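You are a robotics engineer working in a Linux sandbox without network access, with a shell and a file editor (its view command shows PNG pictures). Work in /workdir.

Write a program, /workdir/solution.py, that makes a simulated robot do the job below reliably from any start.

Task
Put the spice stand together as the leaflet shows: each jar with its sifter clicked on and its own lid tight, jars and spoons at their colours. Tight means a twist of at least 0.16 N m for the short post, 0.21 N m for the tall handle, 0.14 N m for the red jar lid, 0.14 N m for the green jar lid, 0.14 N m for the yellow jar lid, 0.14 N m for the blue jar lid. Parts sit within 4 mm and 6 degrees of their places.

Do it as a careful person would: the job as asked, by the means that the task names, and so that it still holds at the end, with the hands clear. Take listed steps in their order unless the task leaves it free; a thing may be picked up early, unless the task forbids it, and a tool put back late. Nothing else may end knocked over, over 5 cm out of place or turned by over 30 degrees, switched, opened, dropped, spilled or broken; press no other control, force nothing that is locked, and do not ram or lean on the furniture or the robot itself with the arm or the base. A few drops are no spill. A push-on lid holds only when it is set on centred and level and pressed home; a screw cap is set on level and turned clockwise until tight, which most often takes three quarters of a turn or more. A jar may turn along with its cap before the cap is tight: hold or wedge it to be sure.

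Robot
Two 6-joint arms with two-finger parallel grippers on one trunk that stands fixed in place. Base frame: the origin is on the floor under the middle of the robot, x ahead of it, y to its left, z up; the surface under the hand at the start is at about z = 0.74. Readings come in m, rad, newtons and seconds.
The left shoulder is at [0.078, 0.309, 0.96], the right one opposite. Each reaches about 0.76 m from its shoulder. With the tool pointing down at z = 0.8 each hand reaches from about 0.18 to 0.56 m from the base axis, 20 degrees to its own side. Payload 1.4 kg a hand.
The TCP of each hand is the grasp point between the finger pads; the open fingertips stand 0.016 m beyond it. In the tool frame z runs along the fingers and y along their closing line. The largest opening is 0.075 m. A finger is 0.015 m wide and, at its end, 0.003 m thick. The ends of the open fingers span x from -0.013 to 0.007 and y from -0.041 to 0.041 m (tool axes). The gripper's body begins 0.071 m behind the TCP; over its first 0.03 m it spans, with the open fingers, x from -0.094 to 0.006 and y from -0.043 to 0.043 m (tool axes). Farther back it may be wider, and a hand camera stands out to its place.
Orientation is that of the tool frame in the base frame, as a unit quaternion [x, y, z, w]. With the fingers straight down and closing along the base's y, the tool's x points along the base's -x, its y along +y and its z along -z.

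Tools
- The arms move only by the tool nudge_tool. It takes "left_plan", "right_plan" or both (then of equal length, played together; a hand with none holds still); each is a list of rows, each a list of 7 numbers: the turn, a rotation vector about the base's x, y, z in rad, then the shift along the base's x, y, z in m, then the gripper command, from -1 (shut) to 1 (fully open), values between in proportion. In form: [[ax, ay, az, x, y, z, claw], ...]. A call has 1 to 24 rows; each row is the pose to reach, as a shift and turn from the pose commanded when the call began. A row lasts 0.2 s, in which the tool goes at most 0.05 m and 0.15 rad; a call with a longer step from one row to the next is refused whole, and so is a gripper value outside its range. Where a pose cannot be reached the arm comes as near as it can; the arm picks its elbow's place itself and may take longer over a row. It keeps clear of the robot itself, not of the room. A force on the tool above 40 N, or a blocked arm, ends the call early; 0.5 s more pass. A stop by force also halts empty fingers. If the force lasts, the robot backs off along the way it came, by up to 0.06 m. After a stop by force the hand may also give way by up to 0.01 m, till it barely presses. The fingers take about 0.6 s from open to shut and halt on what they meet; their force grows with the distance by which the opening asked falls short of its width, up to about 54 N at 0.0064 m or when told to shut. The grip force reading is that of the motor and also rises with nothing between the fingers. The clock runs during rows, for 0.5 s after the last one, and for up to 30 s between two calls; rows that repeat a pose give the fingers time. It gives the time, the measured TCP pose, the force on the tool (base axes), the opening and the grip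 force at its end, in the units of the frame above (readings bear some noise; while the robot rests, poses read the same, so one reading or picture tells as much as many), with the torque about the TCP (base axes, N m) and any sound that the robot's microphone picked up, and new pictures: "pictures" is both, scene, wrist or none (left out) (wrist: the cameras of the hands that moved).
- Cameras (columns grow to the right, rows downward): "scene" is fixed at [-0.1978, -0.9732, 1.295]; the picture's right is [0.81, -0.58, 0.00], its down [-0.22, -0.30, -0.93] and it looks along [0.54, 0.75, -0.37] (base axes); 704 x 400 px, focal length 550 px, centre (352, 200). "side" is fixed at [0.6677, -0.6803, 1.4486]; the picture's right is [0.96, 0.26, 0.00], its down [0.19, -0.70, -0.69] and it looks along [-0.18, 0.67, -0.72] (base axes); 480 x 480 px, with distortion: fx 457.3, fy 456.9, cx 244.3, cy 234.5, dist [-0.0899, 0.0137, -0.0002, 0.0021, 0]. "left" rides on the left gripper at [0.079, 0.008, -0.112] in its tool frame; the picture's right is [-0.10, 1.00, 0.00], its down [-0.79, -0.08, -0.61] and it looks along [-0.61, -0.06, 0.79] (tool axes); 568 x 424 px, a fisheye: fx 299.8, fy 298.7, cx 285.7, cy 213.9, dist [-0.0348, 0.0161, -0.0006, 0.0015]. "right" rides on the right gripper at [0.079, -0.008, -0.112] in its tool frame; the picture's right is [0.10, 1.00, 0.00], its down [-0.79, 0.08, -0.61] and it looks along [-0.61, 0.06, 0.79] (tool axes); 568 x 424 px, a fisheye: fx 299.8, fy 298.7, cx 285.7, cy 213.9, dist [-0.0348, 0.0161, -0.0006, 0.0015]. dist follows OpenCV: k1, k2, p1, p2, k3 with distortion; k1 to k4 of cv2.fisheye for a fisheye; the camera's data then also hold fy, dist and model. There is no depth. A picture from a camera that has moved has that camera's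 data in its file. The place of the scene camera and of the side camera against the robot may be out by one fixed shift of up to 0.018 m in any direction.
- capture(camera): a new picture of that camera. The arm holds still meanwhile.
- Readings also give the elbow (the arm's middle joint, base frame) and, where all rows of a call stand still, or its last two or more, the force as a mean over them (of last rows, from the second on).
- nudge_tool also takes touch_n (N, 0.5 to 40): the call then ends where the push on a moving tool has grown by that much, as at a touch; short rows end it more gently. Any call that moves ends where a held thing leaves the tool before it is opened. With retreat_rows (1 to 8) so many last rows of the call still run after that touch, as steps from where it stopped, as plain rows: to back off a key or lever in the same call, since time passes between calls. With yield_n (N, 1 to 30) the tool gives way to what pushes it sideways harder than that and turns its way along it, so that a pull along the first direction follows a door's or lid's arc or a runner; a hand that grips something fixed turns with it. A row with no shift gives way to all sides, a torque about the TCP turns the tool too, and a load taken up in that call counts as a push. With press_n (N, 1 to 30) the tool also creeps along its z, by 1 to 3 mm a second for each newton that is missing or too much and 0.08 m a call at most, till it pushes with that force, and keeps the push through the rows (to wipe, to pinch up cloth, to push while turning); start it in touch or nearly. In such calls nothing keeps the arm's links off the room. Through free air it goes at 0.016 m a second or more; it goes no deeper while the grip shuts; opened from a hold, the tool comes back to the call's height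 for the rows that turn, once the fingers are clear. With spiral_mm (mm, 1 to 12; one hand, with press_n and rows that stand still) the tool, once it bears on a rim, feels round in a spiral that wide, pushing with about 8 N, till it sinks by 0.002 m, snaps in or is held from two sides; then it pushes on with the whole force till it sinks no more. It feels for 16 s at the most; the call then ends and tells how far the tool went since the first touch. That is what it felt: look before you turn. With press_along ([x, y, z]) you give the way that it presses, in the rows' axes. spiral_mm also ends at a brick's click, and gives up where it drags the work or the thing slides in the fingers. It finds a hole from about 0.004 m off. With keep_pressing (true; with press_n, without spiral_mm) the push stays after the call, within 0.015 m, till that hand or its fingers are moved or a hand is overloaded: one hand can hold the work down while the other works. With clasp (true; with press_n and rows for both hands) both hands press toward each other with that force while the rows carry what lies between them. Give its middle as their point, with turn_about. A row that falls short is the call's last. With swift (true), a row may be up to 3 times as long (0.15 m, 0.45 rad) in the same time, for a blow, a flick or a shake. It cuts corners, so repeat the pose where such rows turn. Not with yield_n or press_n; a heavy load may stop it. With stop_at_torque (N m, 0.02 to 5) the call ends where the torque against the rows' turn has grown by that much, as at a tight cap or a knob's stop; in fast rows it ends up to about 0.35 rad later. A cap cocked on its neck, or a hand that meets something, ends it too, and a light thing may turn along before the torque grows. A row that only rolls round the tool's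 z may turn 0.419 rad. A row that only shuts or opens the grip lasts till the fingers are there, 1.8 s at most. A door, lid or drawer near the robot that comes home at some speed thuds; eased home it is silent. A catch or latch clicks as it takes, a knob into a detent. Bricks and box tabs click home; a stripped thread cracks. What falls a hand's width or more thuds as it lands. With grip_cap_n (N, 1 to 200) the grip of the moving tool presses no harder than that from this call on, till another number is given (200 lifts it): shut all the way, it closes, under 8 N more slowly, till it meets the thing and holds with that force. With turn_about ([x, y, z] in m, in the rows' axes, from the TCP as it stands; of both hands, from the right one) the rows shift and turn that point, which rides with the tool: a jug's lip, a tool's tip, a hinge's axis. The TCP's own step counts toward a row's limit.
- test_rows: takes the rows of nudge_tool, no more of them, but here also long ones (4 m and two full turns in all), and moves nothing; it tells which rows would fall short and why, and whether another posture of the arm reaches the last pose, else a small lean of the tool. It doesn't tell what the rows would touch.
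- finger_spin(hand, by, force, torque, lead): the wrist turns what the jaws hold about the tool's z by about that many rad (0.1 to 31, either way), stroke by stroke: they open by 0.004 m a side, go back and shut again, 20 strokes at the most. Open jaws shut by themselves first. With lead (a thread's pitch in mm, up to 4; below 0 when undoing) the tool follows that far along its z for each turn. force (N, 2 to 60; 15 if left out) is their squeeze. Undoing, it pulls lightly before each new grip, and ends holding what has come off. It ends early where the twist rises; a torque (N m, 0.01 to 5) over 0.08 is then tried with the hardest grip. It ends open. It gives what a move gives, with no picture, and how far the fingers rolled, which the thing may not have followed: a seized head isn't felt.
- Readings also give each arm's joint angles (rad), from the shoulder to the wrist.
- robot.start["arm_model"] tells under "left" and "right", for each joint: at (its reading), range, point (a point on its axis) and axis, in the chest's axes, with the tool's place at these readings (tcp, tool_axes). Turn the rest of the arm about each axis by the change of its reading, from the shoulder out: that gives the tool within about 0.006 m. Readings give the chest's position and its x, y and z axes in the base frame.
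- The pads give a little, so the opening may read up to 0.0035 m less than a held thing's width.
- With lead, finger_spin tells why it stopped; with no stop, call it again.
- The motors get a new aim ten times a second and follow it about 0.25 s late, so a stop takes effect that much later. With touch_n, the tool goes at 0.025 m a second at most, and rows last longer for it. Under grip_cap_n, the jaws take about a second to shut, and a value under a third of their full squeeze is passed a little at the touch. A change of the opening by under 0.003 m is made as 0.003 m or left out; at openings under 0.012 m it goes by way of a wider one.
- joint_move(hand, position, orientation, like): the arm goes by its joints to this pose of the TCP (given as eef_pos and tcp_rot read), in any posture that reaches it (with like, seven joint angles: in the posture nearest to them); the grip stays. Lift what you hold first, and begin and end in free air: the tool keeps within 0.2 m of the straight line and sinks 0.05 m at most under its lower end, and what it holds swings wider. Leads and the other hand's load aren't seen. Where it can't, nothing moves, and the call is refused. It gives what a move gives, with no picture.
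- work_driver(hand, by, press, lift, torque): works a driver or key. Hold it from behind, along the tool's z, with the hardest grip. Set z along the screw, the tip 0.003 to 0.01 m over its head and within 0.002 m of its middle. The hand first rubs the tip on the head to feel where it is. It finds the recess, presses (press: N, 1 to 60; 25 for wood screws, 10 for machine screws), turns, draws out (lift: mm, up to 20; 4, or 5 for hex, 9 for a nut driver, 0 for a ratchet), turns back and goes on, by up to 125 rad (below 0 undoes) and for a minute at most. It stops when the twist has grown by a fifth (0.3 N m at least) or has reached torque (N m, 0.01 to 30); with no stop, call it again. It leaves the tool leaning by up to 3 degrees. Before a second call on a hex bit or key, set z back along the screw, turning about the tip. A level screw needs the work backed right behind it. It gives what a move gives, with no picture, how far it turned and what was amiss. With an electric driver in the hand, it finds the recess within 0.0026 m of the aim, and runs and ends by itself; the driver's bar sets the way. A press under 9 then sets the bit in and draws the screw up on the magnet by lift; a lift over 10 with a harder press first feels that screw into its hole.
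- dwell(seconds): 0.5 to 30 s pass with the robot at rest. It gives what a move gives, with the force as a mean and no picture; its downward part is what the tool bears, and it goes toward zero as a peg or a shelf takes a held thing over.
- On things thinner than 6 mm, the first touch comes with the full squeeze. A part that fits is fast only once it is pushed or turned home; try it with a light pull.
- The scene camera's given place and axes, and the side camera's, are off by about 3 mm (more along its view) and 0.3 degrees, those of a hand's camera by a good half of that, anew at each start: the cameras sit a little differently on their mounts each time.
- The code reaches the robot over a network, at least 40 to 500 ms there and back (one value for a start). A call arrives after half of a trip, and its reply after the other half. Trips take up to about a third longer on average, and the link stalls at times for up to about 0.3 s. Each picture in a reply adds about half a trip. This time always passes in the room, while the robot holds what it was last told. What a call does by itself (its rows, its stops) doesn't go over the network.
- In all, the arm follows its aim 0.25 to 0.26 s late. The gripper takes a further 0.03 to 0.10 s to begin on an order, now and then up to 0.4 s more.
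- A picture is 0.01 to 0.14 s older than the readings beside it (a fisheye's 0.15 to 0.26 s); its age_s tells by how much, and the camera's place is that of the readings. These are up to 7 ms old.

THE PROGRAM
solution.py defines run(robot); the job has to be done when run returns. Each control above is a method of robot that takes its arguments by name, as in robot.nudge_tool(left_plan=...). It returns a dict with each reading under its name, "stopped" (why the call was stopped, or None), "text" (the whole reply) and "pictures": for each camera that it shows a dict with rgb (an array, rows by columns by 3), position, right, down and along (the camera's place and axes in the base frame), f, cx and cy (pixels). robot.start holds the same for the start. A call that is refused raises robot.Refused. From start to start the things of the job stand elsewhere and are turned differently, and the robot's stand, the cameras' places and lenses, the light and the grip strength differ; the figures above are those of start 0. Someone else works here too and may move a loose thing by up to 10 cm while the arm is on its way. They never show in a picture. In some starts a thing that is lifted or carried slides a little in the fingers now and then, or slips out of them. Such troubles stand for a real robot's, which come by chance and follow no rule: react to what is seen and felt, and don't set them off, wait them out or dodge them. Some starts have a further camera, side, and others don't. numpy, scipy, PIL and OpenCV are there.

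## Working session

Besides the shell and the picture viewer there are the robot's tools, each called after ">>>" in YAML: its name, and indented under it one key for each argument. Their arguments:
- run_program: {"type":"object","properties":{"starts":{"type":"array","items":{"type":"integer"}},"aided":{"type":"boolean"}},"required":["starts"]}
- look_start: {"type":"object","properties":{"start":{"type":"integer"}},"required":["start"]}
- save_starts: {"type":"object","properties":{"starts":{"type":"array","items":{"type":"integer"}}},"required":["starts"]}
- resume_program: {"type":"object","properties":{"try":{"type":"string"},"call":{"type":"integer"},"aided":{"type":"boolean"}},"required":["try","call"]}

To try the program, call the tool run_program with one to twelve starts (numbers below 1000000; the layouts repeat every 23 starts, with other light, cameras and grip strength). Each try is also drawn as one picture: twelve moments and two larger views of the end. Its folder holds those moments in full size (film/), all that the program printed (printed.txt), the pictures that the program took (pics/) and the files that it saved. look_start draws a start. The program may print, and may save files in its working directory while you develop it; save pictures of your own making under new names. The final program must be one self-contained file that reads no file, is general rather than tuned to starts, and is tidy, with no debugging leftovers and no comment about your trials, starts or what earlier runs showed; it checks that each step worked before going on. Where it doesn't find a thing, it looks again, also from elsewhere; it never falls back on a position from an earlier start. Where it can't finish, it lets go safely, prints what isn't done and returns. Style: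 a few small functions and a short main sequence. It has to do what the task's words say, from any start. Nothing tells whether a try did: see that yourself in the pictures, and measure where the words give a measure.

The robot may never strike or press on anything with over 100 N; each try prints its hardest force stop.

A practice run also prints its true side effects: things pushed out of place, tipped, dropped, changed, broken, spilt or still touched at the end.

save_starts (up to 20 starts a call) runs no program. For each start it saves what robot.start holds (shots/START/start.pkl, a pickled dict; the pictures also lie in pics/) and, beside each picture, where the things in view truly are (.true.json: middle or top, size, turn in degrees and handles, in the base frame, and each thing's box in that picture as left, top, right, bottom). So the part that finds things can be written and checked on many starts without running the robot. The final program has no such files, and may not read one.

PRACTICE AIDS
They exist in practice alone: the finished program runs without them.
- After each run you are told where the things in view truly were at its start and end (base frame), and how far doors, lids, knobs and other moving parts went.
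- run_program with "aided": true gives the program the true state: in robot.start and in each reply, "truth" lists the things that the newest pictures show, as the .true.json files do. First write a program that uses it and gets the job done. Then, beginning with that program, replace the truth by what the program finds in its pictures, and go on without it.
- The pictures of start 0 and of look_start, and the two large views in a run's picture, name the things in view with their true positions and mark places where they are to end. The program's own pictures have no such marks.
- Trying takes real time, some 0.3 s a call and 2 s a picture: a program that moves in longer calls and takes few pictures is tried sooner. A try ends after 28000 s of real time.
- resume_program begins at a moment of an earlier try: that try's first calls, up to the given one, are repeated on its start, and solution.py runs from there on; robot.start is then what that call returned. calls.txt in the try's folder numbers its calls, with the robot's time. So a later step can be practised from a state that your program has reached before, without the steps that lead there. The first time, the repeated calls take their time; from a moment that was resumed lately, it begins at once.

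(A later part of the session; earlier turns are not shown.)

```bash
cd /workdir && cat src/e_arm.py src/f_plan.py
```

```text
# ---------------------------------------------------------------- moving an arm

GIVE = 1.13 / np.array([80, 80, 80, 10, 10, 10])            # rad between a joint and its aim for each N m
DRAG = np.array([5, 16, 9, 8, 9, 6]) / 1000                 # rad by which a moving motor trails its aim
BACKLASH = np.array([2.5, 0.9, 0.3, 0.3, 1.3, 0.7]) / 1000  # rad by which a moving link trails its motor
OPEN = 75 * MM


class Trouble(Exception):
    """A step did not go as planned."""


def stride(A, B):
    """The way from one pose to another, in the longest rows that the robot takes."""
    return np.maximum(norm(B[..., :3, 3] - A[..., :3, 3]) / 0.045, norm(rotvec(inv(A) @ B)) / 0.135)


def between(A, B, count):
    """Poses on the straight line from A to B."""
    share = np.arange(1, count + 1)[:, None] / count
    return frame(A[:3, :3] @ turn(share * rotvec(inv(A) @ B)), A[:3, 3] + share * (B - A)[:3, 3])


class Arm:
    """One arm. Its true joint angles differ from the readings q by the backlash and by the calibration in error."""
    parent = None

    def __init__(self, robot, hand):
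        self.robot, self.hand, self.side = robot, hand, 1 if hand == "left" else -1
        self.error, self.lean, self.seen_at = np.zeros(24), np.zeros(6), np.full(6, 9.0)
        self.q, self.bias, self.opening, self.load = None, np.zeros(6), OPEN, None
        self.width, self.origin, self.snaps = 0, None, 0
        self.read(robot.start)
        self.aim = self.q

    def read(self, reply):
        q = np.delete(reply[self.hand + "_joint angles"], 2)
        point = fk(self.side, q)[:3, 3]
        J = jacobian(self.side, q, point)
        q = q + J.T @ np.linalg.solve(J @ J.T + 0.15 ** 2 * np.eye(3), reply[self.hand + "_eef_pos"] - point)
        if self.q is not None:
            self.lean = np.clip(self.lean + (q - self.q) / BACKLASH, -1, 1)
        self.q, self.gap, self.reply = q, reply[self.hand + "_finger_gap"], reply
        self.snaps += any(line.startswith("heard") and "snap" in line for line in reply["text"].splitlines())

    def fade(self, q):
        return np.exp(-norm(q - self.seen_at) / 0.4)

    def slack(self, q):
        """How the calibration changes the joint angles in this posture."""
        lever = jacobian(self.side, q, apply(fk(self.side, q), np.array([-0.04, 0, -0.1])))[2]
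        return np.hstack([np.eye(6), np.diag(lever), np.eye(6) * self.fade(q)])

    def offset(self, q):
        return self.slack(q) @ self.error[:18]

    @property
    def joints(self):
        return self.q - self.lean * BACKLASH + self.offset(self.q)

    @property
    def pose(self):
        return fk(self.side, self.joints)

    def reset(self):
        """Makes the joints aim at where they are."""
        pose = fk(self.side, self.q)
        try:
            self.read(self.robot.joint_move(hand=self.hand, position=pose[:3, 3].tolist(),
                                            orientation=Rotation.from_matrix(pose[:3, :3]).as_quat().tolist(),
                                            like=np.insert(self.q, 2, 0).tolist()))
            self.aim = ik(self.side, pose)[0]
        except self.robot.Refused:
            self.aim = self.q

    def send(self, aims, openings=None, pictures="none", **options):
        """Plays the joints' aims as rows. Gives the reason for a stop, if there was one."""
        rows, last = [], self.aim
        for q, opening in zip(np.clip(aims, *LIMITS.T), openings or [self.opening] * len(aims)):
            count = int(1.1 * stride(fk(self.side, last), fk(self.side, q)) + 1)
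            rows += [[*step, 2 * opening / OPEN - 1] for step in np.linspace(last, q, count + 1)[1:]]
            last, self.opening = q, opening
        for batch in np.array_split(rows, (len(rows) + 23) // 24):
            start, poses = fk(self.side, self.aim), fk(self.side, batch[:, :6])
            plan = np.c_[rotvec(poses[:, :3, :3] @ start[:3, :3].T), (poses - start)[:, :3, 3], batch[:, 6]]
            self.read(self.robot.nudge_tool(**{self.hand + "_plan": plan.tolist()}, pictures=pictures, **options))
            if reason := self.reply["stopped"] or "out of reach" * ("out of reach" in self.reply["text"]):
                self.reset()
                return reason
            self.aim = batch[-1, :6]
        return None

    def aims(self, path, pace=np.inf):
        """Aims that lead the joints along a path, ahead of them by their friction and backlash."""
        aims, last, lean = [], self.joints, self.lean
        for q in path:
            lean = np.clip(lean + (q - last) / 0.0007, -1, 1)
            lead = lean * (DRAG + BACKLASH) + self.bias - self.offset(q - self.error[:6])
            count = int(stride(fk(self.side, last), fk(self.side, q)) / pace + 1)
            aims += list(np.linspace(last, q, count + 1)[1:] + lead)
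            last = q
        return aims

    def drive(self, path, pace=0.9):
        """Goes through free air along a path of the joints, and learns by how much it falls short."""
        aims = self.aims(path, pace)
        if self.send(aims + aims[-1:]):
            raise Trouble(f"the {self.hand} arm was stopped")
        self.bias = np.clip(self.bias + 0.4 * (path[-1] - self.joints), -0.04, 0.04)

    def glide(self, pose, pace=0.5):
        """Goes straight to a pose."""
        start = self.pose
        self.drive(ik(self.side, between(start, pose, int(stride(start, pose) / 0.4 + 1)))[0], pace)

    def settle(self, pose, point=np.zeros(3), within=0.8 * MM):
        """Glides to a pose, and tries again till a point of the tool frame stands where it should."""
        for _ in range(6):
            self.glide(pose, 0.3)
            if (miss := norm((apply(self.pose, point) - apply(pose, point)) * [1, 1, 0.4])) < within:
                break
        if miss > 5 * MM:
            raise Trouble(f"the {self.hand} hand does not get where it should")

    def push(self, poses, forces, point=np.zeros(3), pace=0.25, **options):
        """Goes through poses in touch with something, bearing on it with forces at a point of the tool frame."""
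        forces = np.broadcast_to(forces, (len(poses), 3))
        path = ik(self.side, np.array(poses))[0]
        aims = [aim + GIVE * (force @ jacobian(self.side, q, apply(pose, point)))
                for aim, q, pose, force in zip(self.aims(path), path, poses, forces)]
        count = int(stride(fk(self.side, self.aim), fk(self.side, aims[0])) / pace + 1)
        return self.send([*np.linspace(self.aim, aims[0], count + 1)[1:], *aims[1:], aims[-1]], **options)

    def moment(self, axis):
        """The torque that the hand meets about an upright axis through this point."""
        force, moment = (np.array(self.reply[f"{self.hand}_{key}"]) for key in ("force", "moment"))
        return (moment + np.cross(self.pose[:3, 3] - axis, force))[2]

    def relax(self):
        """Stops bearing on anything."""
        self.send([self.q + self.bias] * 2)

    def jaws(self, opening, force=None):
        self.opening = opening
        self.send([self.aim] * 3, **({"grip_cap_n": force} if force else {}))

    def picture(self):
        self.send([self.aim], pictures="wrist")
        return View(self, self.reply["pictures"][self.hand])


# ---------------------------------------------------------------- planning

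SHELF_FRONT, SHELF_TOP = 0.16, 0.86      # the robot's own stand
SKY = TABLE + JAR_TOP + 0.015            # over this height nothing that lies loose can be met
AROUND = (0, 15, 30, 42, 53, 65, 77, 90, 105, 120, 135)
GRIPS = {   # places along the axis as (height, radius, cost), the tool's tilts, depths of the pads, grip force
    "base": ([(23, 3.9, 0)], (0, 15, 30, 42), (12,), 50),
    "post": ([(12, 13.5, 0.3), (21, 13.5, 0), (30, 13.5, 0), (51, 3.9, 1.5)], AROUND, (15, 9, 3), 40),
    "handle": ([(7, 11, 1.5), (36, 7.4, 0.2), (46, 7.4, 0), (56, 7.3, 0), (84, 15, 0)], AROUND, (13, 8, 3), 40),
    "plate": ([(16, 9.7, 0)], (0, 12, 24, 36, 46), (11,), 45),
    "jar": ([(64, 23, 0), (86, 18, 0.6)], (0, 12, 24, 35, 45, 55), (11, 6), 30),
    "sifter": ([(5, 18.5, 0)], (0, 10, 20, 30, 40), (13.5, 12), 25),
    "lid": ([(12, 22.9, 0)], (0, 10, 20, 30, 40, 48), (14, 11, 8), 35),
    "spoon": ([(58, 5.25, 0)], (48, 55, 62, 69, 76, 90), (13, 11), 30),
    "press": ([(8.7, 0, 0)], (0, 10, 20, 30, 40), (16, 17, 18, 19), 40)}
SPINS = about(Z, circle(24))
PLAY = 5 * MM        # the least room beside each open finger
Grips = namedtuple("Grips", "tools widths costs points")
Move = namedtuple("Move", "arm part grip tool goal")
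Stroke = namedtuple("Stroke", "arm tool width span cost")
Fit = namedtuple("Fit", "mouth rest slack push")    # heights over its seat where a part enters and where it is let go
FITS = {"post": Fit(12 * MM, 5 * MM, 2 * MM, 2), "plate": Fit(20 * MM, 0, 3 * MM, 0.5),
        "handle": Fit(12 * MM, 5 * MM, 2 * MM, 2), "jar": Fit(48 * MM, 0, 3 * MM, 1.5),
        "sifter": Fit(6 * MM, 1.5 * MM, 2 * MM, 1.5), "lid": Fit(18.7 * MM, 5.5 * MM, 4 * MM, 1.5),
        "spoon": Fit(62 * MM, 15 * MM, 10 * MM, 0.3)}
PRESSES = {"post": 3, "handle": 3, "sifter": 30, "lid": 25}     # newtons downward while a part is worked


@cache
def grips(kind, colour, use=None):
    """The ways to hold a part: tool poses in its frame, by grip and by spin about the gripped axis."""
    part, (places, tilts, depths, _) = Part(kind, colour), GRIPS[use or kind]
    part.parent = namedtuple("Origin", "pose")(np.eye(4))
    rows = []
    for centre in SOCKETS.values() if kind == "plate" else [np.zeros(3)]:
        for height, radius, cost in places:
            for tilt in sorted({*tilts, *(-t for t in tilts)}):
                for depth in depths:
                    point = centre + height * MM * Z
                    tools = shift(point) @ SPINS @ tool_pose(np.zeros(3), 0, tilt * DEG) @ shift(-depth * MM * Z)
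                    balls = hand_balls(0, 2 * radius * MM)
                    gap = (part.distance(apply(tools, balls[:, :3])) - balls[:, 3]).min(1)
                    costs = np.where(gap > -0.4 * MM, cost + 0.004 * depth ** 2, np.inf)
                    if np.isfinite(costs).any():
                        rows.append((tools, 2 * radius * MM, costs, point))
    return Grips(*map(np.array, zip(*rows)))


def patch(parts):
    """The borders of the piece of table on which these parts lie."""
    points = np.vstack([apply(part.pose, part.shape.skin) for part in parts])[:, :2].astype(np.float32)
    return ConvexHull(cv2.approxPolyDP(cv2.convexHull(points), 0.004, True)[:, 0]).equations


def remoteness(points):
    """How far points lie from the nearer shoulder, seen from above."""
    return np.min([norm((points - shoulder(side))[..., :2]) for side in (1, -1)], 0)


def outside(borders, points):
    return points[..., :2] @ borders[:, :2].T + borders[:, 2]


def own_gap(side, centres, radii):
    """How far balls keep from the robot's shelf, the arm's mount and the other arm where it is parked."""
    shelf = np.maximum(centres[..., 0] - SHELF_FRONT, centres[..., 2] - SHELF_TOP)
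    mount = np.maximum(norm((centres - shoulder(side))[..., :2]) - 0.06, centres[..., 2] - 1.0)
    other = norm(centres - [0.22, -0.34 * side, 1.08]) - 0.135
    return (np.min([shelf, mount, other], 0) - radii).min(-1) - 0.005


def aim_gap(arm, q, opening, press=0):
    """The same for the pose that has to be commanded to get these joint angles and this push downward.
    The robot also stops where a joint stays too far behind its aim."""
    ahead = -press * GIVE * jacobian(arm.side, q, fk(arm.side, q)[..., :3, 3])[..., 2, :] if press else 0 * q
    q = q - arm.error[:6] + ahead
    return np.min([own_gap(arm.side, *arm_balls(arm.side, q, opening)) - 0.004 - 0.0002 * press,
                   margin(q) + 0.02, 0.34 - np.abs(ahead).max(-1)], 0)


class Planner:
    """Finds holds, free spots and ways that keep the arms clear of everything. Only the patch of table
    within the hull is known to be free."""

    def __init__(self, scene):
        self.scene, self.hull, self.taboo = scene, np.array([[0, 0, -1.0]]), []
        self.random, self.whim = np.random.default_rng(0), 0

    def fixed_gap(self, arm, centres, radii):
        """How far balls keep from the table, from what may stand around the patch, and from the robot."""
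        height, beyond = centres[..., 2] - self.scene.table.pose[2, 3], outside(self.hull, centres) - 0.025
        slope = (height[..., None] - 1.7 * beyond) / 2
        around = np.where(self.hull[:, 0] > 0.35, slope, np.maximum(slope, height[..., None] - 0.045)).min(-1)
        room = np.minimum(np.where(beyond.max(-1) > 0, around, 1), height) - radii
        return np.minimum(room.min(-1), own_gap(arm.side, centres, radii))

    @staticmethod
    def part_gaps(parts, centres, radii):
        """How far balls keep from each of the parts, up to 25 mm."""
        gaps = np.full((*centres.shape[:-2], len(parts)), 0.025)
        low, high = centres.min(-2) - 0.07, centres.max(-2) + 0.07
        for k, part in enumerate(parts):
            close = ((low < part.middle + part.reach) & (high > part.middle - part.reach)).all(-1)
            points = centres[close]
            near = norm(points - part.middle) < part.reach + radii + 0.025
            gap = np.full(near.shape, np.inf)
            gap[near] = part.distance(points[near])
            gaps[close, k] = np.minimum((gap - radii).min(-1), 0.025)
        return gaps

    @staticmethod
    def balls(arm, q, opening):
        """Centres and radii of the arm and its load."""
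        centres, radii = arm_balls(arm.side, q, opening)
        if not arm.load:
            return centres, radii
        skin = apply(fk(arm.side, q) @ arm.load.local, arm.load.shape.skin)
        return np.concatenate([centres, skin], -2), np.r_[radii, np.zeros(skin.shape[-2])]

    def gap(self, arm, q, opening):
        """How far the arm and its load keep from everything."""
        centres, radii = self.balls(arm, q, opening)
        gaps = self.part_gaps([part for part in self.scene.known if part is not arm.load], centres, radii)
        return np.min([self.fixed_gap(arm, centres, radii), aim_gap(arm, q, opening), gaps.min(-1, initial=1)], 0)

    def depth(self, arm, q):
        """How far the arm or its load reaches down under the SKY."""
        centres, radii = self.balls(arm, q, OPEN)
        return np.maximum(SKY - (centres[..., 2] - radii).min(-1), 0)

    def shortfall(self, arm, tools, widths):
        """How far back from these tool poses the hand has to stay for its open fingers to clear the table."""
        tips = hand_balls(arm.side, widths + 2 * PLAY)[..., np.r_[0:3, len(FINGER):len(FINGER) + 3], :]
        low = (apply(tools, tips[..., :3])[..., 2] - tips[..., 3]).min(-1) - self.scene.table.pose[2, 3]
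        return np.maximum(1 * MM - low, 0) / np.maximum(-tools[..., 2, 2], 0.2)

    def rate(self, arm, part, tools, widths, rise, clearing=5, press=0, leeway=0):
        """The cost of having the hand on a part at these tool poses; each loose part in the way adds to it."""
< truncated lines 292-320 >
....arms):
            tools = pose @ ways.tools[grip, spin]
            costs[k, grip, spin] = self.rate(arm, part, tools, ways.widths[grip], rise, clearing, press)
        others = [other for other in self.scene.known if other is not part]
        skin = apply(pose, part.shape.skin)
        crowding = 1 - self.part_gaps(others, skin[None], np.zeros(len(skin))).min() / 0.025
        return costs + own / 2 + crowding + self.whim * self.random.random((2, len(own), 1))

    def stroke(self, part, use=None, spans=range(2, 16)):
        """The hold that best works a seated part, and the clockwise angle by which it can turn it at a time."""
        ways = grips(part.kind, part.colour, use)
        costs = self.holds(part, part.pose, 0.005, np.inf, use, PRESSES[part.kind]) + 8 * (1 + ways.tools[..., 2, 2])
        costs[:, ways.widths < ways.widths.max()] = np.inf
        worst = np.maximum.accumulate([np.roll(costs, step, 2) for step in range(16)])
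        total = np.array([worst[span] + 20 / max(span, 1) for span in spans])
        span, arm, grip, spin = np.unravel_index(total.argmin(), total.shape)
        return Stroke(self.scene.arms[arm], ways.tools[grip, spin], ways.widths[grip], spans[span] * 15 * DEG, total.min())

    def facings(self):
        """The turns of the plate on its post that best let the hands work at all lids and sockets."""
        model = Planner(Scene(self.scene.arms))
        scene, model.hull, costs = model.scene, self.hull, {}
        scene.put(scene.base, self.scene.post.pose @ inv(scene.post.seat), self.scene.table, np.zeros(6))
        for yaw in circle(24)[:6]:
            scene.plate.seat = shift(POST_TOP * Z) @ about(Z, yaw)
            for part in sum(scene.steps[:-1], []):
                scene.put(part, part.place, part.holder, np.zeros(6))
            works = [model.stroke(lid).cost for lid in scene.lids]
            works += [2 * model.holds(s, s.place @ shift(FITS["spoon"].rest * Z), 0.06, np.inf).min() for s in scene.spoons]
            costs[yaw] = np.minimum(works, 50).sum()
        return [yaw + circle(4) for yaw in sorted(costs, key=costs.get)]

    def spots(self, part, avoid, count=5):
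        """Poses in which a part could wait on the table."""
        points = GRID[::3, ::3].reshape(-1, 3) + self.scene.table.pose[2, 3] * Z
        size = part.reach if part.long else part.radius
        points = points[outside(self.hull, points).max(-1) < -0.7 * size]
        room = np.full(len(points), 0.06 + size)
        for other in self.scene.known:
            if other is not part:
                room = np.minimum(room, other.distance(points + np.clip(other.middle[2] - points[0, 2], 0, 1) * Z))
        for centre, radius in [*avoid, *self.taboo]:
            room = np.minimum(room, norm((points - centre)[:, :2]) - radius)
        merit = np.where(room > size + 0.006, room - 0.4 * np.maximum(np.abs(remoteness(points) - 0.4) - 0.06, 0), -1)
        poses = []
        while merit.max() > -1 and count:
            point, count = points[merit.argmax()], count - 1
            merit[norm(points - point) < 0.06] = -1
            if part.kind != "spoon":
                poses.append(self.scene.table.spot(point) @ part.rest(False))
            if part.long:
                poses += [self.scene.table.spot(point, yaw) @ part.rest(True) for yaw in circle(6) + 0.2 * count]
        return poses

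    def route(self, part, goals, rise, avoid):
        """The cheapest chain of picks and set-downs that brings a part to one of the goals."""
        def node(pose, rise=0.03):
            costs = self.holds(part, pose, rise)
            best = np.broadcast_to(costs.min(2, keepdims=True), costs.shape)
            return pose, costs, best if part.spins(pose) else costs

        def cost(chain):
            return sum(3 + (a[1] + b[2]).min() for a, b in zip(chain, chain[1:]))

        def cheapest(chains):
            return min(chains, key=cost)

        first, ends = node(part.pose), [node(goal, rise) for goal in goals]
        chain = cheapest([[first, end] for end in ends])
        if cost(chain) > 6.5 + first[1].min() + min(end[1].min() for end in ends):
            stops = [node(pose) for pose in self.spots(part, avoid)]
            tails = [cheapest([[stop, end] for end in ends]) for stop in stops]
            tails += [cheapest([[stop, *tail] for tail in tails]) for stop in stops]
            chain = cheapest([chain] + [[first, *tail] for tail in tails])
        if not np.isfinite(cost(chain)):
            return []
        moves, ways = [], grips(part.kind, part.colour)
        for a, b in zip(chain, chain[1:]):
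            arm, grip, spin = np.unravel_index((a[1] + b[2]).argmin(), a[1].shape)
            last = b[1][arm, grip].argmin() if b[1] is not b[2] else spin
            moves.append((Move(self.scene.arms[arm], part, grip, ways.tools[grip, spin], b[0]),
                          np.stack([a[0] @ ways.tools[grip, spin], b[0] @ ways.tools[grip, last]])))
        return moves

    def clearing(self, blocker, avoid, depth):
        """The next move that takes a part out of the way."""
        spots = self.spots(blocker, avoid, 3 if blocker.lying else 6)
        return self.next_move(blocker, spots, 0.03, avoid, depth + 1) if spots and depth < 2 else None

    def unblock(self, moves, rise, avoid, depth):
        """The first of these moves, or, where a part is in their way, the move that clears it."""
        base, blockers = self.scene.base, []
        avoid = [*avoid, (base.middle, base.radius + 0.022)]
        for move, tools in moves:
            arm, part = move.arm, move.part
            others = [other for other in self.scene.known if other is not part and other.loose]
            width = 0 if move.grip is None else grips(part.kind, part.colour).widths[move.grip] + 2 * PLAY
            q = ik(arm.side, np.vstack([tools, shift(rise * Z) @ tools, *(tools @ shift(-s * Z) for s in (0.025, 0.06))]))[0]
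            gaps = self.part_gaps(others, *arm_balls(arm.side, q, width)).min(0)
            blockers += [other for other, gap in zip(others, gaps) if gap < 0.5 * MM]
            centres, radii = arm_balls(arm.side, q, OPEN)
            avoid += [(c, r) for row in centres for c, r in zip(row, radii) if c[2] - r < SKY]
            avoid.append((apply(move.goal, part.height / 2 * Z), part.reach))
        return self.clearing(blockers[0], avoid, depth) if blockers else moves[0][0]

    def next_move(self, part, goals, rise, avoid=(), depth=0):
        """The first move on a part's way to one of the goals: its own, or that of a part in the way."""
        base = self.scene.base
        if moves := self.route(part, goals, rise, [*avoid, (base.middle, base.radius + 0.022)]):
            return self.unblock(moves, rise, avoid, depth)
        return self.pull(part) if remoteness(part.middle) > 0.62 and part.kind != "jar" else None

    def berth(self):
        """The next move that brings the base within easy reach: its own, or that of a part in its way."""
        base, others = self.scene.base, [part for part in self.scene.known if part is not self.scene.base]
        points = GRID[::3, ::3].reshape(-1, 3)
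        points = points[(remoteness(points) < 0.44) & (points[:, 0] > 0.375) & (outside(self.hull, points).max(-1) < -0.06)]
        steps = (points - base.middle) * [1, 1, 0]
        lanes = base.middle + np.linspace(0, 1, 6)[:, None] * steps[:, None]
        gaps = np.array([norm((lanes[:, :, None] - apply(part.pose, part.shape.skin))[..., :2]).min(-1) for part in others])
        blocked = gaps.min(-1) < np.minimum(gaps[..., 0] - 0.004, base.radius + 0.022)
        costs = 25 * norm(steps) + [{"plate": 99, "jar": 1.5}.get(part.kind, 1) for part in others] @ blocked
        best = (costs + self.whim * self.random.random(len(costs))).argmin()
        avoid = [(point, base.radius + 0.025) for point in lanes[best]]
        if blocked[:, best].any():
            moves = (self.clearing(others[k], avoid, 0) for k in np.flatnonzero(blocked[:, best]))
            return next(filter(None, moves), None)
        goal, ways = shift(steps[best]) @ base.pose, grips("base", None)
        costs = self.holds(base, base.pose, 0.005) + self.holds(base, goal, 0.005)
        k, grip, spin = np.unravel_index(costs.argmin(), costs.shape)
        move = Move(self.scene.arms[k], base, grip, ways.tools[grip, spin], goal)
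        return self.unblock([(move, np.stack([base.pose, goal]) @ move.tool)], 0.005, avoid, 0)

    def pull(self, part):
        """A move that draws a far part nearer, with the shut fingertips bearing on its top."""
        yaw, pitch, roll = (a.ravel() * DEG for a in np.meshgrid(
            [-15, 0, 15], [35, 45, 55, 62, 67, 72], [-105, -90, -60, 0, 60, 90, 105]))
        spots = apply(part.pose, np.outer([0.15, 0.35, 0.55] if part.lying else [0.5], part.height * Z))
        spots[:, 2] = apply(part.pose, part.shape.skin)[:, 2].max()
        best, least = None, np.inf
        for arm in self.scene.arms:
            back = unit((shoulder(arm.side) - part.middle) * [1, 1, 0])
            spot = spots[(spots @ back).argmax()] + 0.003 * back + 0.003 * Z
            tools = tool_pose(spot, np.arctan2(-back[1], -back[0]) + yaw, pitch, roll) @ shift(-14.5 * MM * Z)
            ways = np.stack([tools, shift(0.015 * Z) @ tools, shift(0.05 * back) @ tools], 1)
            q, spare = ik(arm.side, ways)
            centres, radii = arm_balls(arm.side, q, 0)
            others = [other for other in self.scene.known if other is not part]
            blocked = self.part_gaps(others, centres, radii).min(1) < 0.003
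            costs = (blocked @ [99 if other.seated or other.kind == "base" else 5 for other in others]
                     + 10 * np.maximum(0.2 - spare.min(1), 0) + pitch + np.abs(yaw) + self.whim * self.random.random(len(yaw)))
            costs[(spare.min(1) < 0.02) | (self.fixed_gap(arm, centres, radii).min(1) < 0.002)] = np.inf
            if costs.min() < min(least, 99):
                k, least = costs.argmin(), costs.min()
                best = Move(arm, part, None, inv(part.pose) @ tools[k], shift(0.05 * back) @ part.pose), ways[k]
        return best and self.unblock([best], 0.015, [], 0)

    def vantages(self, part, count, arms=None):
        """Arms and tool poses that show a part closely, each from another side."""
        yaw, pitch, roll, back = (a.ravel() for a in np.meshgrid(
            [-0.6, 0, 0.6], [0, 0.35, 0.7, 1.0], [-1.6, -0.8, 0, 0.8, 1.6], [0.09, 0.12, 0.15, 0.19, 0.23]))
        options = []
        for arm in arms or self.scene.arms:
            heading = np.arctan2(*(part.middle - shoulder(arm.side))[1::-1])
            tools = tool_pose(part.middle, heading + yaw, pitch, roll) @ shift(np.outer(-back, Z))
            q, spare = ik(arm.side, tools)
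            q = q[spare > 0.12]
            for tool in fk(arm.side, q[(self.gap(arm, q, OPEN) > 0.02) & (self.depth(arm, q) == 0)]):
                eye = apply(tool, np.array([0.079, 0, -0.112]))
                covered = hidden(apply(part.pose, part.shape.skin), eye, self.scene.rods(but=part)).mean()
                options.append([norm(eye - part.middle) / 0.08 + 6 * covered, unit(eye - part.middle), arm, tool])
        chosen = []
        while options and len(chosen) < count:
            _, sight, *place = min(options, key=lambda option: option[0])
            chosen.append(place)
            for option in options:
                option[0] += 4 * max(option[1] @ sight, 0) ** 2
        return chosen

    def descent(self, arm, tool):
        """Heights over a pose from which to look on the way down: first from the SKY, then from the pose."""
        rises = np.arange(0.02, self.depth(arm, ik(arm.side, tool)[0]) + 0.015, 0.01)
        q, spare = ik(arm.side, shift(np.outer(rises, Z)) @ tool)
        clear = self.gap(arm, q, arm.gap if arm.load else arm.opening) > 0.008
        return [*rises[(spare > 0.07) & clear][-1:], 0]

    def way(self, arm, end):
        """A path of the joints that leads over or round everything to these angles, and keeps a jar upright."""
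        start, jar = arm.joints, arm.load and arm.load.kind == "jar" and not arm.load.lying
        A, B = fk(arm.side, start), fk(arm.side, end)
        across = stride(shift((B - A)[2, 3] * Z) @ A, B) > 1
        ups, downs = (np.array([0, 0.03, 0.06, 0.1, 0.15]) + across * self.depth(arm, q) for q in (start, end))

        def solve(poses):
            low, high = LIMITS.T + [[0.06], [-0.06]]
            return np.clip(ik(arm.side, poses)[0], low + [0, 0, 0.3, 0, 0, 0], high)

        def axes(path):
            return (fk(arm.side, path) @ arm.load.local)[:, :3, 2]

        def leg(a, b):
            rows = int(stride(fk(arm.side, a), fk(arm.side, b)) / (0.55 if arm.load else 0.72) + 1)
            path = np.linspace(a, b, 2 * rows + 1)
            if jar:
                tools = fk(arm.side, path[1:-1])
                path[1:-1] = solve(frame(turn(np.cross(axes(path[1:-1]), Z)) @ tools[:, :3, :3], tools[:, :3, 3]))
            return path

        def slack(path):
            steps = stride(fk(arm.side, path[:-1]), fk(arm.side, path[1:]))
            if jar and (axes(path)[:, 2].min() < np.cos(15 * DEG) or steps.max() > 1):
                return -1
            gaps = self.gap(arm, path, arm.gap if arm.load else arm.opening)
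            gone = 0.006 * np.r_[0, np.cumsum(steps)]
            return (gaps - np.minimum(0.018, np.minimum(gaps[0] + gone, gaps[-1] + gone[-1] - gone) - 0.002)).min()

        def detours():
            for via in ([], [solve(tool_pose([0.33, 0.2 * arm.side, 1.04], -0.35 * arm.side, 0.3))]):
                yield from ((up, via, down) for up, down in sorted(((a, b) for a in ups for b in downs), key=sum))
            for k in range(150):
                shares = np.sort(self.random.random(1 + k // 50))
                tools = fk(arm.side, start + np.outer(shares, end - start))
                asides = self.random.uniform([-0.12, -0.15, 0], [0.06, 0.15, 0.1], (len(tools), 3))
                tools = shift(asides + np.outer(self.depth(arm, solve(tools)), Z)) @ tools
                if jar:
                    tools[:, :3, :3] = turn(np.cross(axes(solve(tools)), Z)) @ fk(arm.side, solve(tools))[:, :3, :3]
                yield self.random.choice(ups[:3]), list(solve(tools)), self.random.choice(downs[:3])

        best, most = None, -0.008
        for up, via, down in detours():
            corners = [start] + [solve(shift(up * Z) @ A)] * int(up > 0) + via
            corners += [solve(shift(down * Z) @ B)] * int(down > 0) + [end]
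            legs = [leg(a, b) for a, b in zip(corners, corners[1:])]
            if (spare := slack(np.vstack(legs))) > most:
                best, most = np.vstack([path[::2] for path in legs])[1:], spare
            if most >= 0:
                break
        if best is None:
            raise Trouble(f"no free way for the {arm.hand} arm")
        return best
```

```bash
cd /workdir && sed -n 138,172p src/f_plan.py; cat src/g_hands.py
```

```text
    def rate(self, arm, part, tools, widths, rise, clearing=5, press=0, leeway=0):
        """The cost of having the hand on a part at these tool poses; each loose part in the way adds to it."""
        ways = np.stack([tools, tools @ shift(-0.025 * Z), tools @ shift(-0.06 * Z), shift(rise * Z) @ tools], 1)
        q, spare = ik(arm.side, ways)
        others = [other for other in self.scene.known if other is not part]
        costs = np.full(len(tools), np.inf)
        ok = np.flatnonzero(spare.min(1) > 0.07 - 13 * leeway)
        ok = ok[self.fixed_gap(arm, *arm_balls(arm.side, q[ok, 0], widths[ok])) > -0.3 * MM - leeway]
        for way, force in ((0, 0), (2, 0), (0, press))[:3 if press else 2]:
            ok = ok[aim_gap(arm, q[ok, way], widths[ok], force) > -leeway]
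        centres, radii = arm_balls(arm.side, q[ok], widths[ok, None] + 2 * PLAY)
        body = slice(2 * len(FINGER), None)
        fixed = self.fixed_gap(arm, centres[..., body, :], radii[body]).min(1)
        gaps = self.part_gaps(others, centres, radii).min(1)
        blocked = (gaps < 0.5 * MM - leeway) & [other.loose for other in others]
        least = np.minimum(fixed, np.where(blocked, 1, gaps).min(1))
        costs[ok] = (np.where(least > 0.5 * MM - leeway, 0, np.inf) + np.maximum(1 - least / 0.008, 0) ** 2
                     + np.where(blocked, clearing, 0).sum(1) + 6 * np.maximum(0.3 - spare[ok].min(1), 0)
                     + 0.8 * (1 + tools[ok, 2, 2]) + 3 * tools[ok, 2, 1] ** 2
                     + (self.shortfall(arm, tools[ok], widths[ok]) / (3 * MM)) ** 2)
        return costs

    def holds(self, part, pose, rise=0.03, clearing=5, use=None, press=0):
        """The cost of each arm, grip and spin on a part at this pose."""
        ways = grips(part.kind, part.colour, use)
        own = ways.costs
        if part.spins(pose) and part.parent is not part.holder:
            own = np.broadcast_to(own.min(1, keepdims=True), own.shape)
        costs = np.full((2, *own.shape), np.inf)
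        grip, spin = np.nonzero(np.isfinite(own))
        for k, arm in enumerate(self.scene.arms):
            tools = pose @ ways.tools[grip, spin]
            costs[k, grip, spin] = self.rate(arm, part, tools, ways.widths[grip], rise, clearing, press)
        others = [other for other in self.scene.known if other is not part]


# ---------------------------------------------------------------- looking and handling

PARK = (0.24, 0.34, 1.0, 0, 0, 0)       # x, y to the arm's own side, z, heading from outward, pitch, roll
LOOKOUTS = [(0.28, 0.20, 1.00, 0, 0, 0), (0.38, 0.29, 1.02, 0, 0.35, 0.5), (0.48, 0.22, 1.00, 0, 0.55, -0.4),
            (0.48, 0.08, 0.99, 0, 0.5, 0.3), (0.37, 0.03, 0.98, -0.5, 0.35, -0.3), (0.27, 0.06, 0.99, 0, 0.05, 0.9),
            (0.38, 0.16, 0.97, 1.0, 0.35, 0), (0.38, 0.16, 0.97, -0.8, 0.3, -0.6)]


def lookout(arm, x, y, z, yaw, pitch, roll):
    heading = np.arctan2(y - 0.3, x - 0.06) + yaw
    return tool_pose([x, arm.side * y, z], arm.side * heading, pitch, arm.side * roll)


class Cell:
    """The two arms, what they know of the table, and what they can do on it."""

    def __init__(self, robot):
        self.robot, self.arms = robot, [Arm(robot, hand) for hand in ("left", "right")]
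        self.scene = Scene(self.arms)
        self.planner = Planner(self.scene)
        self.core, self.tours = self.planner.hull, 0
        self.suspects, self.fresh, self.stale, self.upset = set(), set(), False, False

    def tour(self):
        """Pictures of the table from both hands, each time from somewhat different places."""
        views = []
        for arm in self.arms:
            for place in [] if arm.load else LOOKOUTS:
                whim = self.planner.random.uniform(-1, 1, 6) * [0.03, 0.03, 0.01, 0.2, 0.05, 0.3] * (self.tours > 0)
                self.travel(arm, lookout(arm, *(place + whim)))
                views.append(arm.picture())
        self.tours += 1
        return views

    def survey(self):
        """Looks the table over, calibrates the arms and finds the parts."""
        scene, planner = self.scene, self.planner
        for arm in self.arms:
            arm.reset()
        views = self.tour()
        scene.calibrate(views)
        for parts in (scene.all[:10], scene.all[10:18], scene.all[18:]):
            for part in parts:
                self.find(part, views)
            for view in views:
                scene.absorb(view)
            if not scene.known:
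                raise Trouble("no part is in sight")
            planner.hull = patch(scene.known)
            self.core = patch([part for part in scene.known if part.round])
        if scene.plate.found:
            planner.taboo.append((scene.plate.middle, 0.12))

    def search(self):
        """Looks the table over again for parts that are missing or have moved."""
        views, shares = self.tour(), {}
        for view in views:
            for part, share in self.scene.absorb(view).items():
                shares[part] = max(share, shares.get(part, 0))
        self.stale = False
        for part in self.scene.known:
            part.lost = shares.get(part, 1) < 0.5 and not part.seated
        for part in self.scene.all:
            if part.lost:
                self.find(part, views)

    def find(self, part, views):
        """Finds a part in the pictures."""
        if part.kind in ("post", "handle"):
            return self.find_wooden(part, views)
        evidence, pose = self.scene.find(part, views, outside(self.planner.hull, GRID).max(-1) < 0.13, part.long)
        self.scene.put(part, pose, self.scene.table, sigma(4, 3, 3, 3) if part.kind == "plate" else sigma(0.2, 4, 3, 0.2))
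        part.lost = evidence < (0.5 if part.kind == "sifter" else 0.27)

    def find_wooden(self, part, views):
        """Wood is hard to tell from the table: looks closely at each likely place, and tries the part both ways round."""
        scene, area = self.scene, outside(self.core, GRID).max(-1) < 0.13
        attitudes = (True, False) if part.parent else (True,)
        for _ in range(4):
            _, pose = max((scene.find(part, views, area, lying) for lying in attitudes), key=lambda f: f[0])
            scene.put(part, pose, scene.table, sigma(0.2, 6, 8, 0.2))
            middle, close = shift(part.middle), []
            for arm, tool in self.planner.vantages(part, 3):
                self.travel(arm, tool)
                close.append(arm.picture())
            part.lost = True
            for view in close:
                self.notice(view)
            rated = [(0, pose), (0, middle @ about(Z, np.pi) @ inv(middle) @ pose)]
            for doubt in (sigma(0, 6, 8, 0), sigma(0, 2, 2, 0)):
                rated = [scene.rate(part, pose, close, doubt) for _, pose in rated]
            scene.put(part, scene.settled(part, max(rated, key=lambda f: f[0])[1]), scene.table, sigma(0.2, 4, 3, 0.2))
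            if sum(scene.absorb(view, part).get(part, 0.45) - 0.5 for view in close) > 0:
                return
            part.lost = True
            area &= norm((GRID - middle[:3, 3])[..., :2]) > 0.025

    def travel(self, arm, pose):
        """Takes a hand to a pose by a free way, with the other arm out of it."""
        for other in self.arms:
            parked = lookout(other, *PARK)
            if other.load:
                parked = frame(other.pose[:3, :3], parked[:3, 3] + 0.05 * X)
            if other is not arm and stride(other.pose, parked) > 1:
                other.drive(self.planner.way(other, ik(other.side, parked)[0]))
        arm.drive(self.planner.way(arm, ik(arm.side, pose)[0]))

    def notice(self, view, first=None):
        """Takes in a picture, and notes loose parts that seem gone."""
        support = self.scene.absorb(view, first)
        gone = {part for part, share in support.items() if share < 0.25 and part.parent is self.scene.table
                and norm(part.middle - view.tool[:3, 3]) < (0.35 if part.kind == "jar" else 0.15)}
        self.stale |= not gone <= self.suspects
        self.suspects |= gone
        self.fresh |= support.keys()
        return support

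    def look(self, arm, part):
        """Takes a picture. Gives the share of this part's edges that are where they should be."""
        if arm.load:
            self.scene.loosen(arm.load, np.r_[np.array([0.2, 1.5, 0.2]) * DEG, 1 * MM, 0.1 * MM, 1 * MM], arm.pose)
        return self.notice(arm.picture(), part).get(part, 0)

    def watch(self, arm, pose):
        """Looks for each loose jar that could have been moved to where the hand is going."""
        centres, radii = arm_balls(arm.side, ik(arm.side, pose)[0], OPEN)
        low = centres[centres[:, 2] - radii < SKY - 0.01]
        for jar in self.scene.jars if len(low) and getattr(arm.load, "kind", None) != "jar" else []:
            if jar.found and jar.loose and jar not in self.fresh and jar.distance(low).min() < 0.11:
                for _, tool in self.planner.vantages(jar, 1, [arm]):
                    self.travel(arm, tool)
                    self.look(arm, jar)

    def descend(self, arm, part, pose):
        """Comes down to the pose that the function gives, once a look from above has shown that all is as it was."""
        seen, self.fresh = 0, set()
        for rise in self.planner.descent(arm, pose()):
            self.travel(arm, shift(rise * Z) @ pose())
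            seen = self.check_load(arm) if arm.load else self.look(arm, part)
            if rise:
                self.watch(arm, pose() @ shift(0.03 * Z))
            if self.stale:
                raise Trouble("something has been moved")
        return seen

    def opening(self, arm, part, tool, width):
        """The widest useful opening that keeps the fingers off the neighbours."""
        others = [other for other in self.scene.known if other is not part]
        q = ik(arm.side, tool @ shift(np.outer([0, -0.02, -0.04], Z)))[0]
        for play in (0.012, 0.008):
            gaps = self.planner.part_gaps(others, *arm_balls(arm.side, q, min(width + 2 * play, OPEN)))
            if gaps.min() > 3 * MM:
                return min(width + 2 * play, OPEN)
        return width + 2 * PLAY

    def reach_for(self, arm, part, tool, width):
        """Brings the open fingers round a part, looking at it on the way. Where the closing line slants,
        the lower finger stays near the part and over the table, and the hand moves in as the fingers close."""
        opening = self.opening(arm, part, part.pose @ tool, width)
        slant = (part.pose @ tool)[2, 1]
        aside = shift(np.clip(3 * slant, -1, 1) * ((opening - width) / 2 - PLAY) * Y)
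        arm.opening = opening
        seen = self.descend(arm, part, lambda: part.pose @ tool @ aside @ shift(-0.06 * Z))
        arm.glide(part.pose @ tool @ aside @ shift(-0.02 * Z))
        if max(seen, self.look(arm, part)) < 0.36:
            part.lost = not part.seated
            raise Trouble(f"the {part.name} is not where it was")
        pose = part.pose @ tool
        short = pose @ shift(-self.planner.shortfall(arm, pose, width) * Z)
        if abs(slant) < 0.15:
            arm.settle(short, within=1.3 * MM)
            return
        arm.settle(short @ aside @ shift(-0.008 * Z), within=1.3 * MM)
        arm.glide(short @ aside, 0.1)
        self.look(arm, part)
        poses = [*between(short @ aside, short, 2), *between(short, pose, 3)]
        openings = [*np.linspace(opening, width + 2 * PLAY, 3)[1:], *np.linspace(width + 2 * PLAY, width + MM, 4)[1:]]
        arm.send(arm.aims(ik(arm.side, np.array(poses))[0]), openings)

    def pick(self, move):
        """Takes a part and lifts it."""
        arm, part, scene = move.arm, move.part, self.scene
        ways = grips(part.kind, part.colour)
        width, point = ways.widths[move.grip], ways.points[move.grip]
        self.reach_for(arm, part, move.tool, width)
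        arm.jaws(0, GRIPS[part.kind][3])
        if not -4.5 * MM < arm.gap - width < 3 * MM:
            self.stale = True
            raise Trouble(f"the fingers missed the {part.name}")
        arm.origin, local = part.pose, inv(arm.pose) @ part.pose
        axis, point = local[:3, 2], apply(local, point)
        square = frame(turn(np.cross(axis, unit(axis * [1, 0, 1]))))
        local = shift(point * [1, 0, 1]) @ square @ shift(-point) @ local
        scene.put(part, arm.pose @ local, arm, np.r_[np.array([1, 4, 1]) * DEG, 2 * MM, 0.3 * MM, 2 * MM],
                  arm.pose @ shift(point))
        if not part.round:
            scene.loosen(part, sigma(0, 5, 0, 0), part.pose @ shift(ways.points[move.grip]))
        arm.load, arm.width, part.seated = part, width, False
        arm.glide(shift(0.03 * Z) @ arm.pose, 0.3)
        self.check_load(arm)

    def check_load(self, arm):
        """Measures how a part sits in the fingers, and notices if it has left them."""
        part = arm.load
        seen = self.look(arm, part)
        if arm.gap < arm.width - 5 * MM:
            arm.load, part.lost, self.stale = None, True, True
            raise Trouble(f"the {part.name} has left the fingers")
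        return seen

    def let_go(self, arm, width):
        """Opens the fingers and draws them back."""
        arm.jaws(min(width + 2 * PLAY, OPEN))
        arm.load, arm.bias = None, arm.bias * 0
        arm.glide(arm.pose @ shift(-0.05 * Z), 0.3)

    def spins(self, arm, goal, rise):
        """The tool poses, in the goal's frame, in which the held part could be brought there, and their costs."""
        part = arm.load
        tools = (SPINS if part.spins(goal) else about(Z, np.arange(-1, 2) * 0.1 * (goal[2, 2] > 0.7))) @ inv(part.local)
        costs = self.planner.rate(arm, part, goal @ tools, np.full(len(tools), arm.width), rise, np.inf, 0, 3 * MM)
        return tools, np.minimum(costs, 99)

    def spin_for(self, arm, goal, rise):
        tools, costs = self.spins(arm, goal, rise)
        if costs.min() == 99:
            raise Trouble(f"the {arm.load.name} cannot be put there as it is held")
        return tools[costs.argmin()]

    @staticmethod
    def fitted(arm, tool):
        """The tool pose nearest to this one that puts the held part exactly on the goal's axis."""
        D = tool @ arm.load.local
        return about(Z, np.arctan2(D[1, 0] - D[0, 1], D[0, 0] + D[1, 1])) @ inv(arm.load.local)

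    def set_down(self, arm, goal):
        """Puts the held part on the table."""
        part, scene = arm.load, self.scene
        tool = self.spin_for(arm, goal, 0.03)
        self.descend(arm, part, lambda: shift(0.03 * Z) @ goal @ self.fitted(arm, tool))
        goal = shift((scene.table.spot(goal[:3, 3]) @ part.rest(goal[2, 2] < 0.7) - goal)[2, 3] * Z) @ goal
        arm.glide(shift(0.004 * Z) @ goal @ self.fitted(arm, tool), 0.3)
        arm.push([shift(-0.001 * Z) @ goal @ self.fitted(arm, tool)], -2.0 * Z)
        arm.relax()
        scene.put(part, scene.settled(part, part.pose), scene.table, sigma(0.2, 5, 3, 0.2))
        self.let_go(arm, arm.width)
        self.stale |= self.look(arm, part) < 0.36

    def draw(self, move, force):
        """Slides a part that the hand grips or bears on along the table, and notes where it should then be."""
        arm, part, start = move.arm, move.part, move.arm.pose
        step = (move.goal - part.pose)[:3, 3] * [1, 1, 0]
        poses = between(start, shift(step) @ start, int(norm(step) / (4 * MM)) + 1)
        stopped = arm.push(poses, force[0] * unit(step) - force[1] * Z)
        arm.relax()
        gone = shift((arm.pose - start)[:3, 3] * [1, 1, 0])
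        self.scene.put(part, gone @ part.pose, self.scene.table, sigma(0.1, 5, 4, 0.1))
        if stopped:
            raise Trouble(f"the {part.name} does not slide")

    def slide_base(self, move):
        """Slides the base by its stud."""
        arm, width = move.arm, grips("base", None).widths[move.grip]
        self.reach_for(arm, move.part, move.tool, width)
        arm.jaws(0, GRIPS["base"][3])
        if abs(arm.gap - width) > 4.5 * MM:
            raise Trouble("the fingers missed the stud of the base")
        self.draw(move, (5, -1))
        self.let_go(arm, width)
        self.stale |= self.look(arm, move.part) < 0.5

    def pull(self, move):
        """Draws a part that is too far off to be gripped nearer with the fingertips."""
        arm, part = move.arm, move.part
        arm.jaws(0, GRIPS["press"][3])
        step = move.goal @ inv(part.pose)
        self.descend(arm, part, lambda: shift(0.015 * Z) @ step @ part.pose @ move.tool)
        arm.settle(shift(0.012 * Z) @ part.pose @ move.tool, within=2 * MM)
        self.look(arm, part)
        arm.push([shift(-0.004 * Z) @ part.pose @ move.tool], -3 * Z, 16 * MM * Z)
        self.draw(move, (1.5, 3))
        arm.glide(shift(0.03 * Z) @ arm.pose)
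        arm.jaws(OPEN)
        self.stale |= self.look(arm, part) < 0.5

    def carry_out(self, move):
        """Brings a part to another place on the table."""
        if move.part is self.scene.base:
            self.slide_base(move)
        elif move.grip is None:
            self.pull(move)
        else:
            self.pick(move)
            self.set_down(move.arm, move.goal)
```

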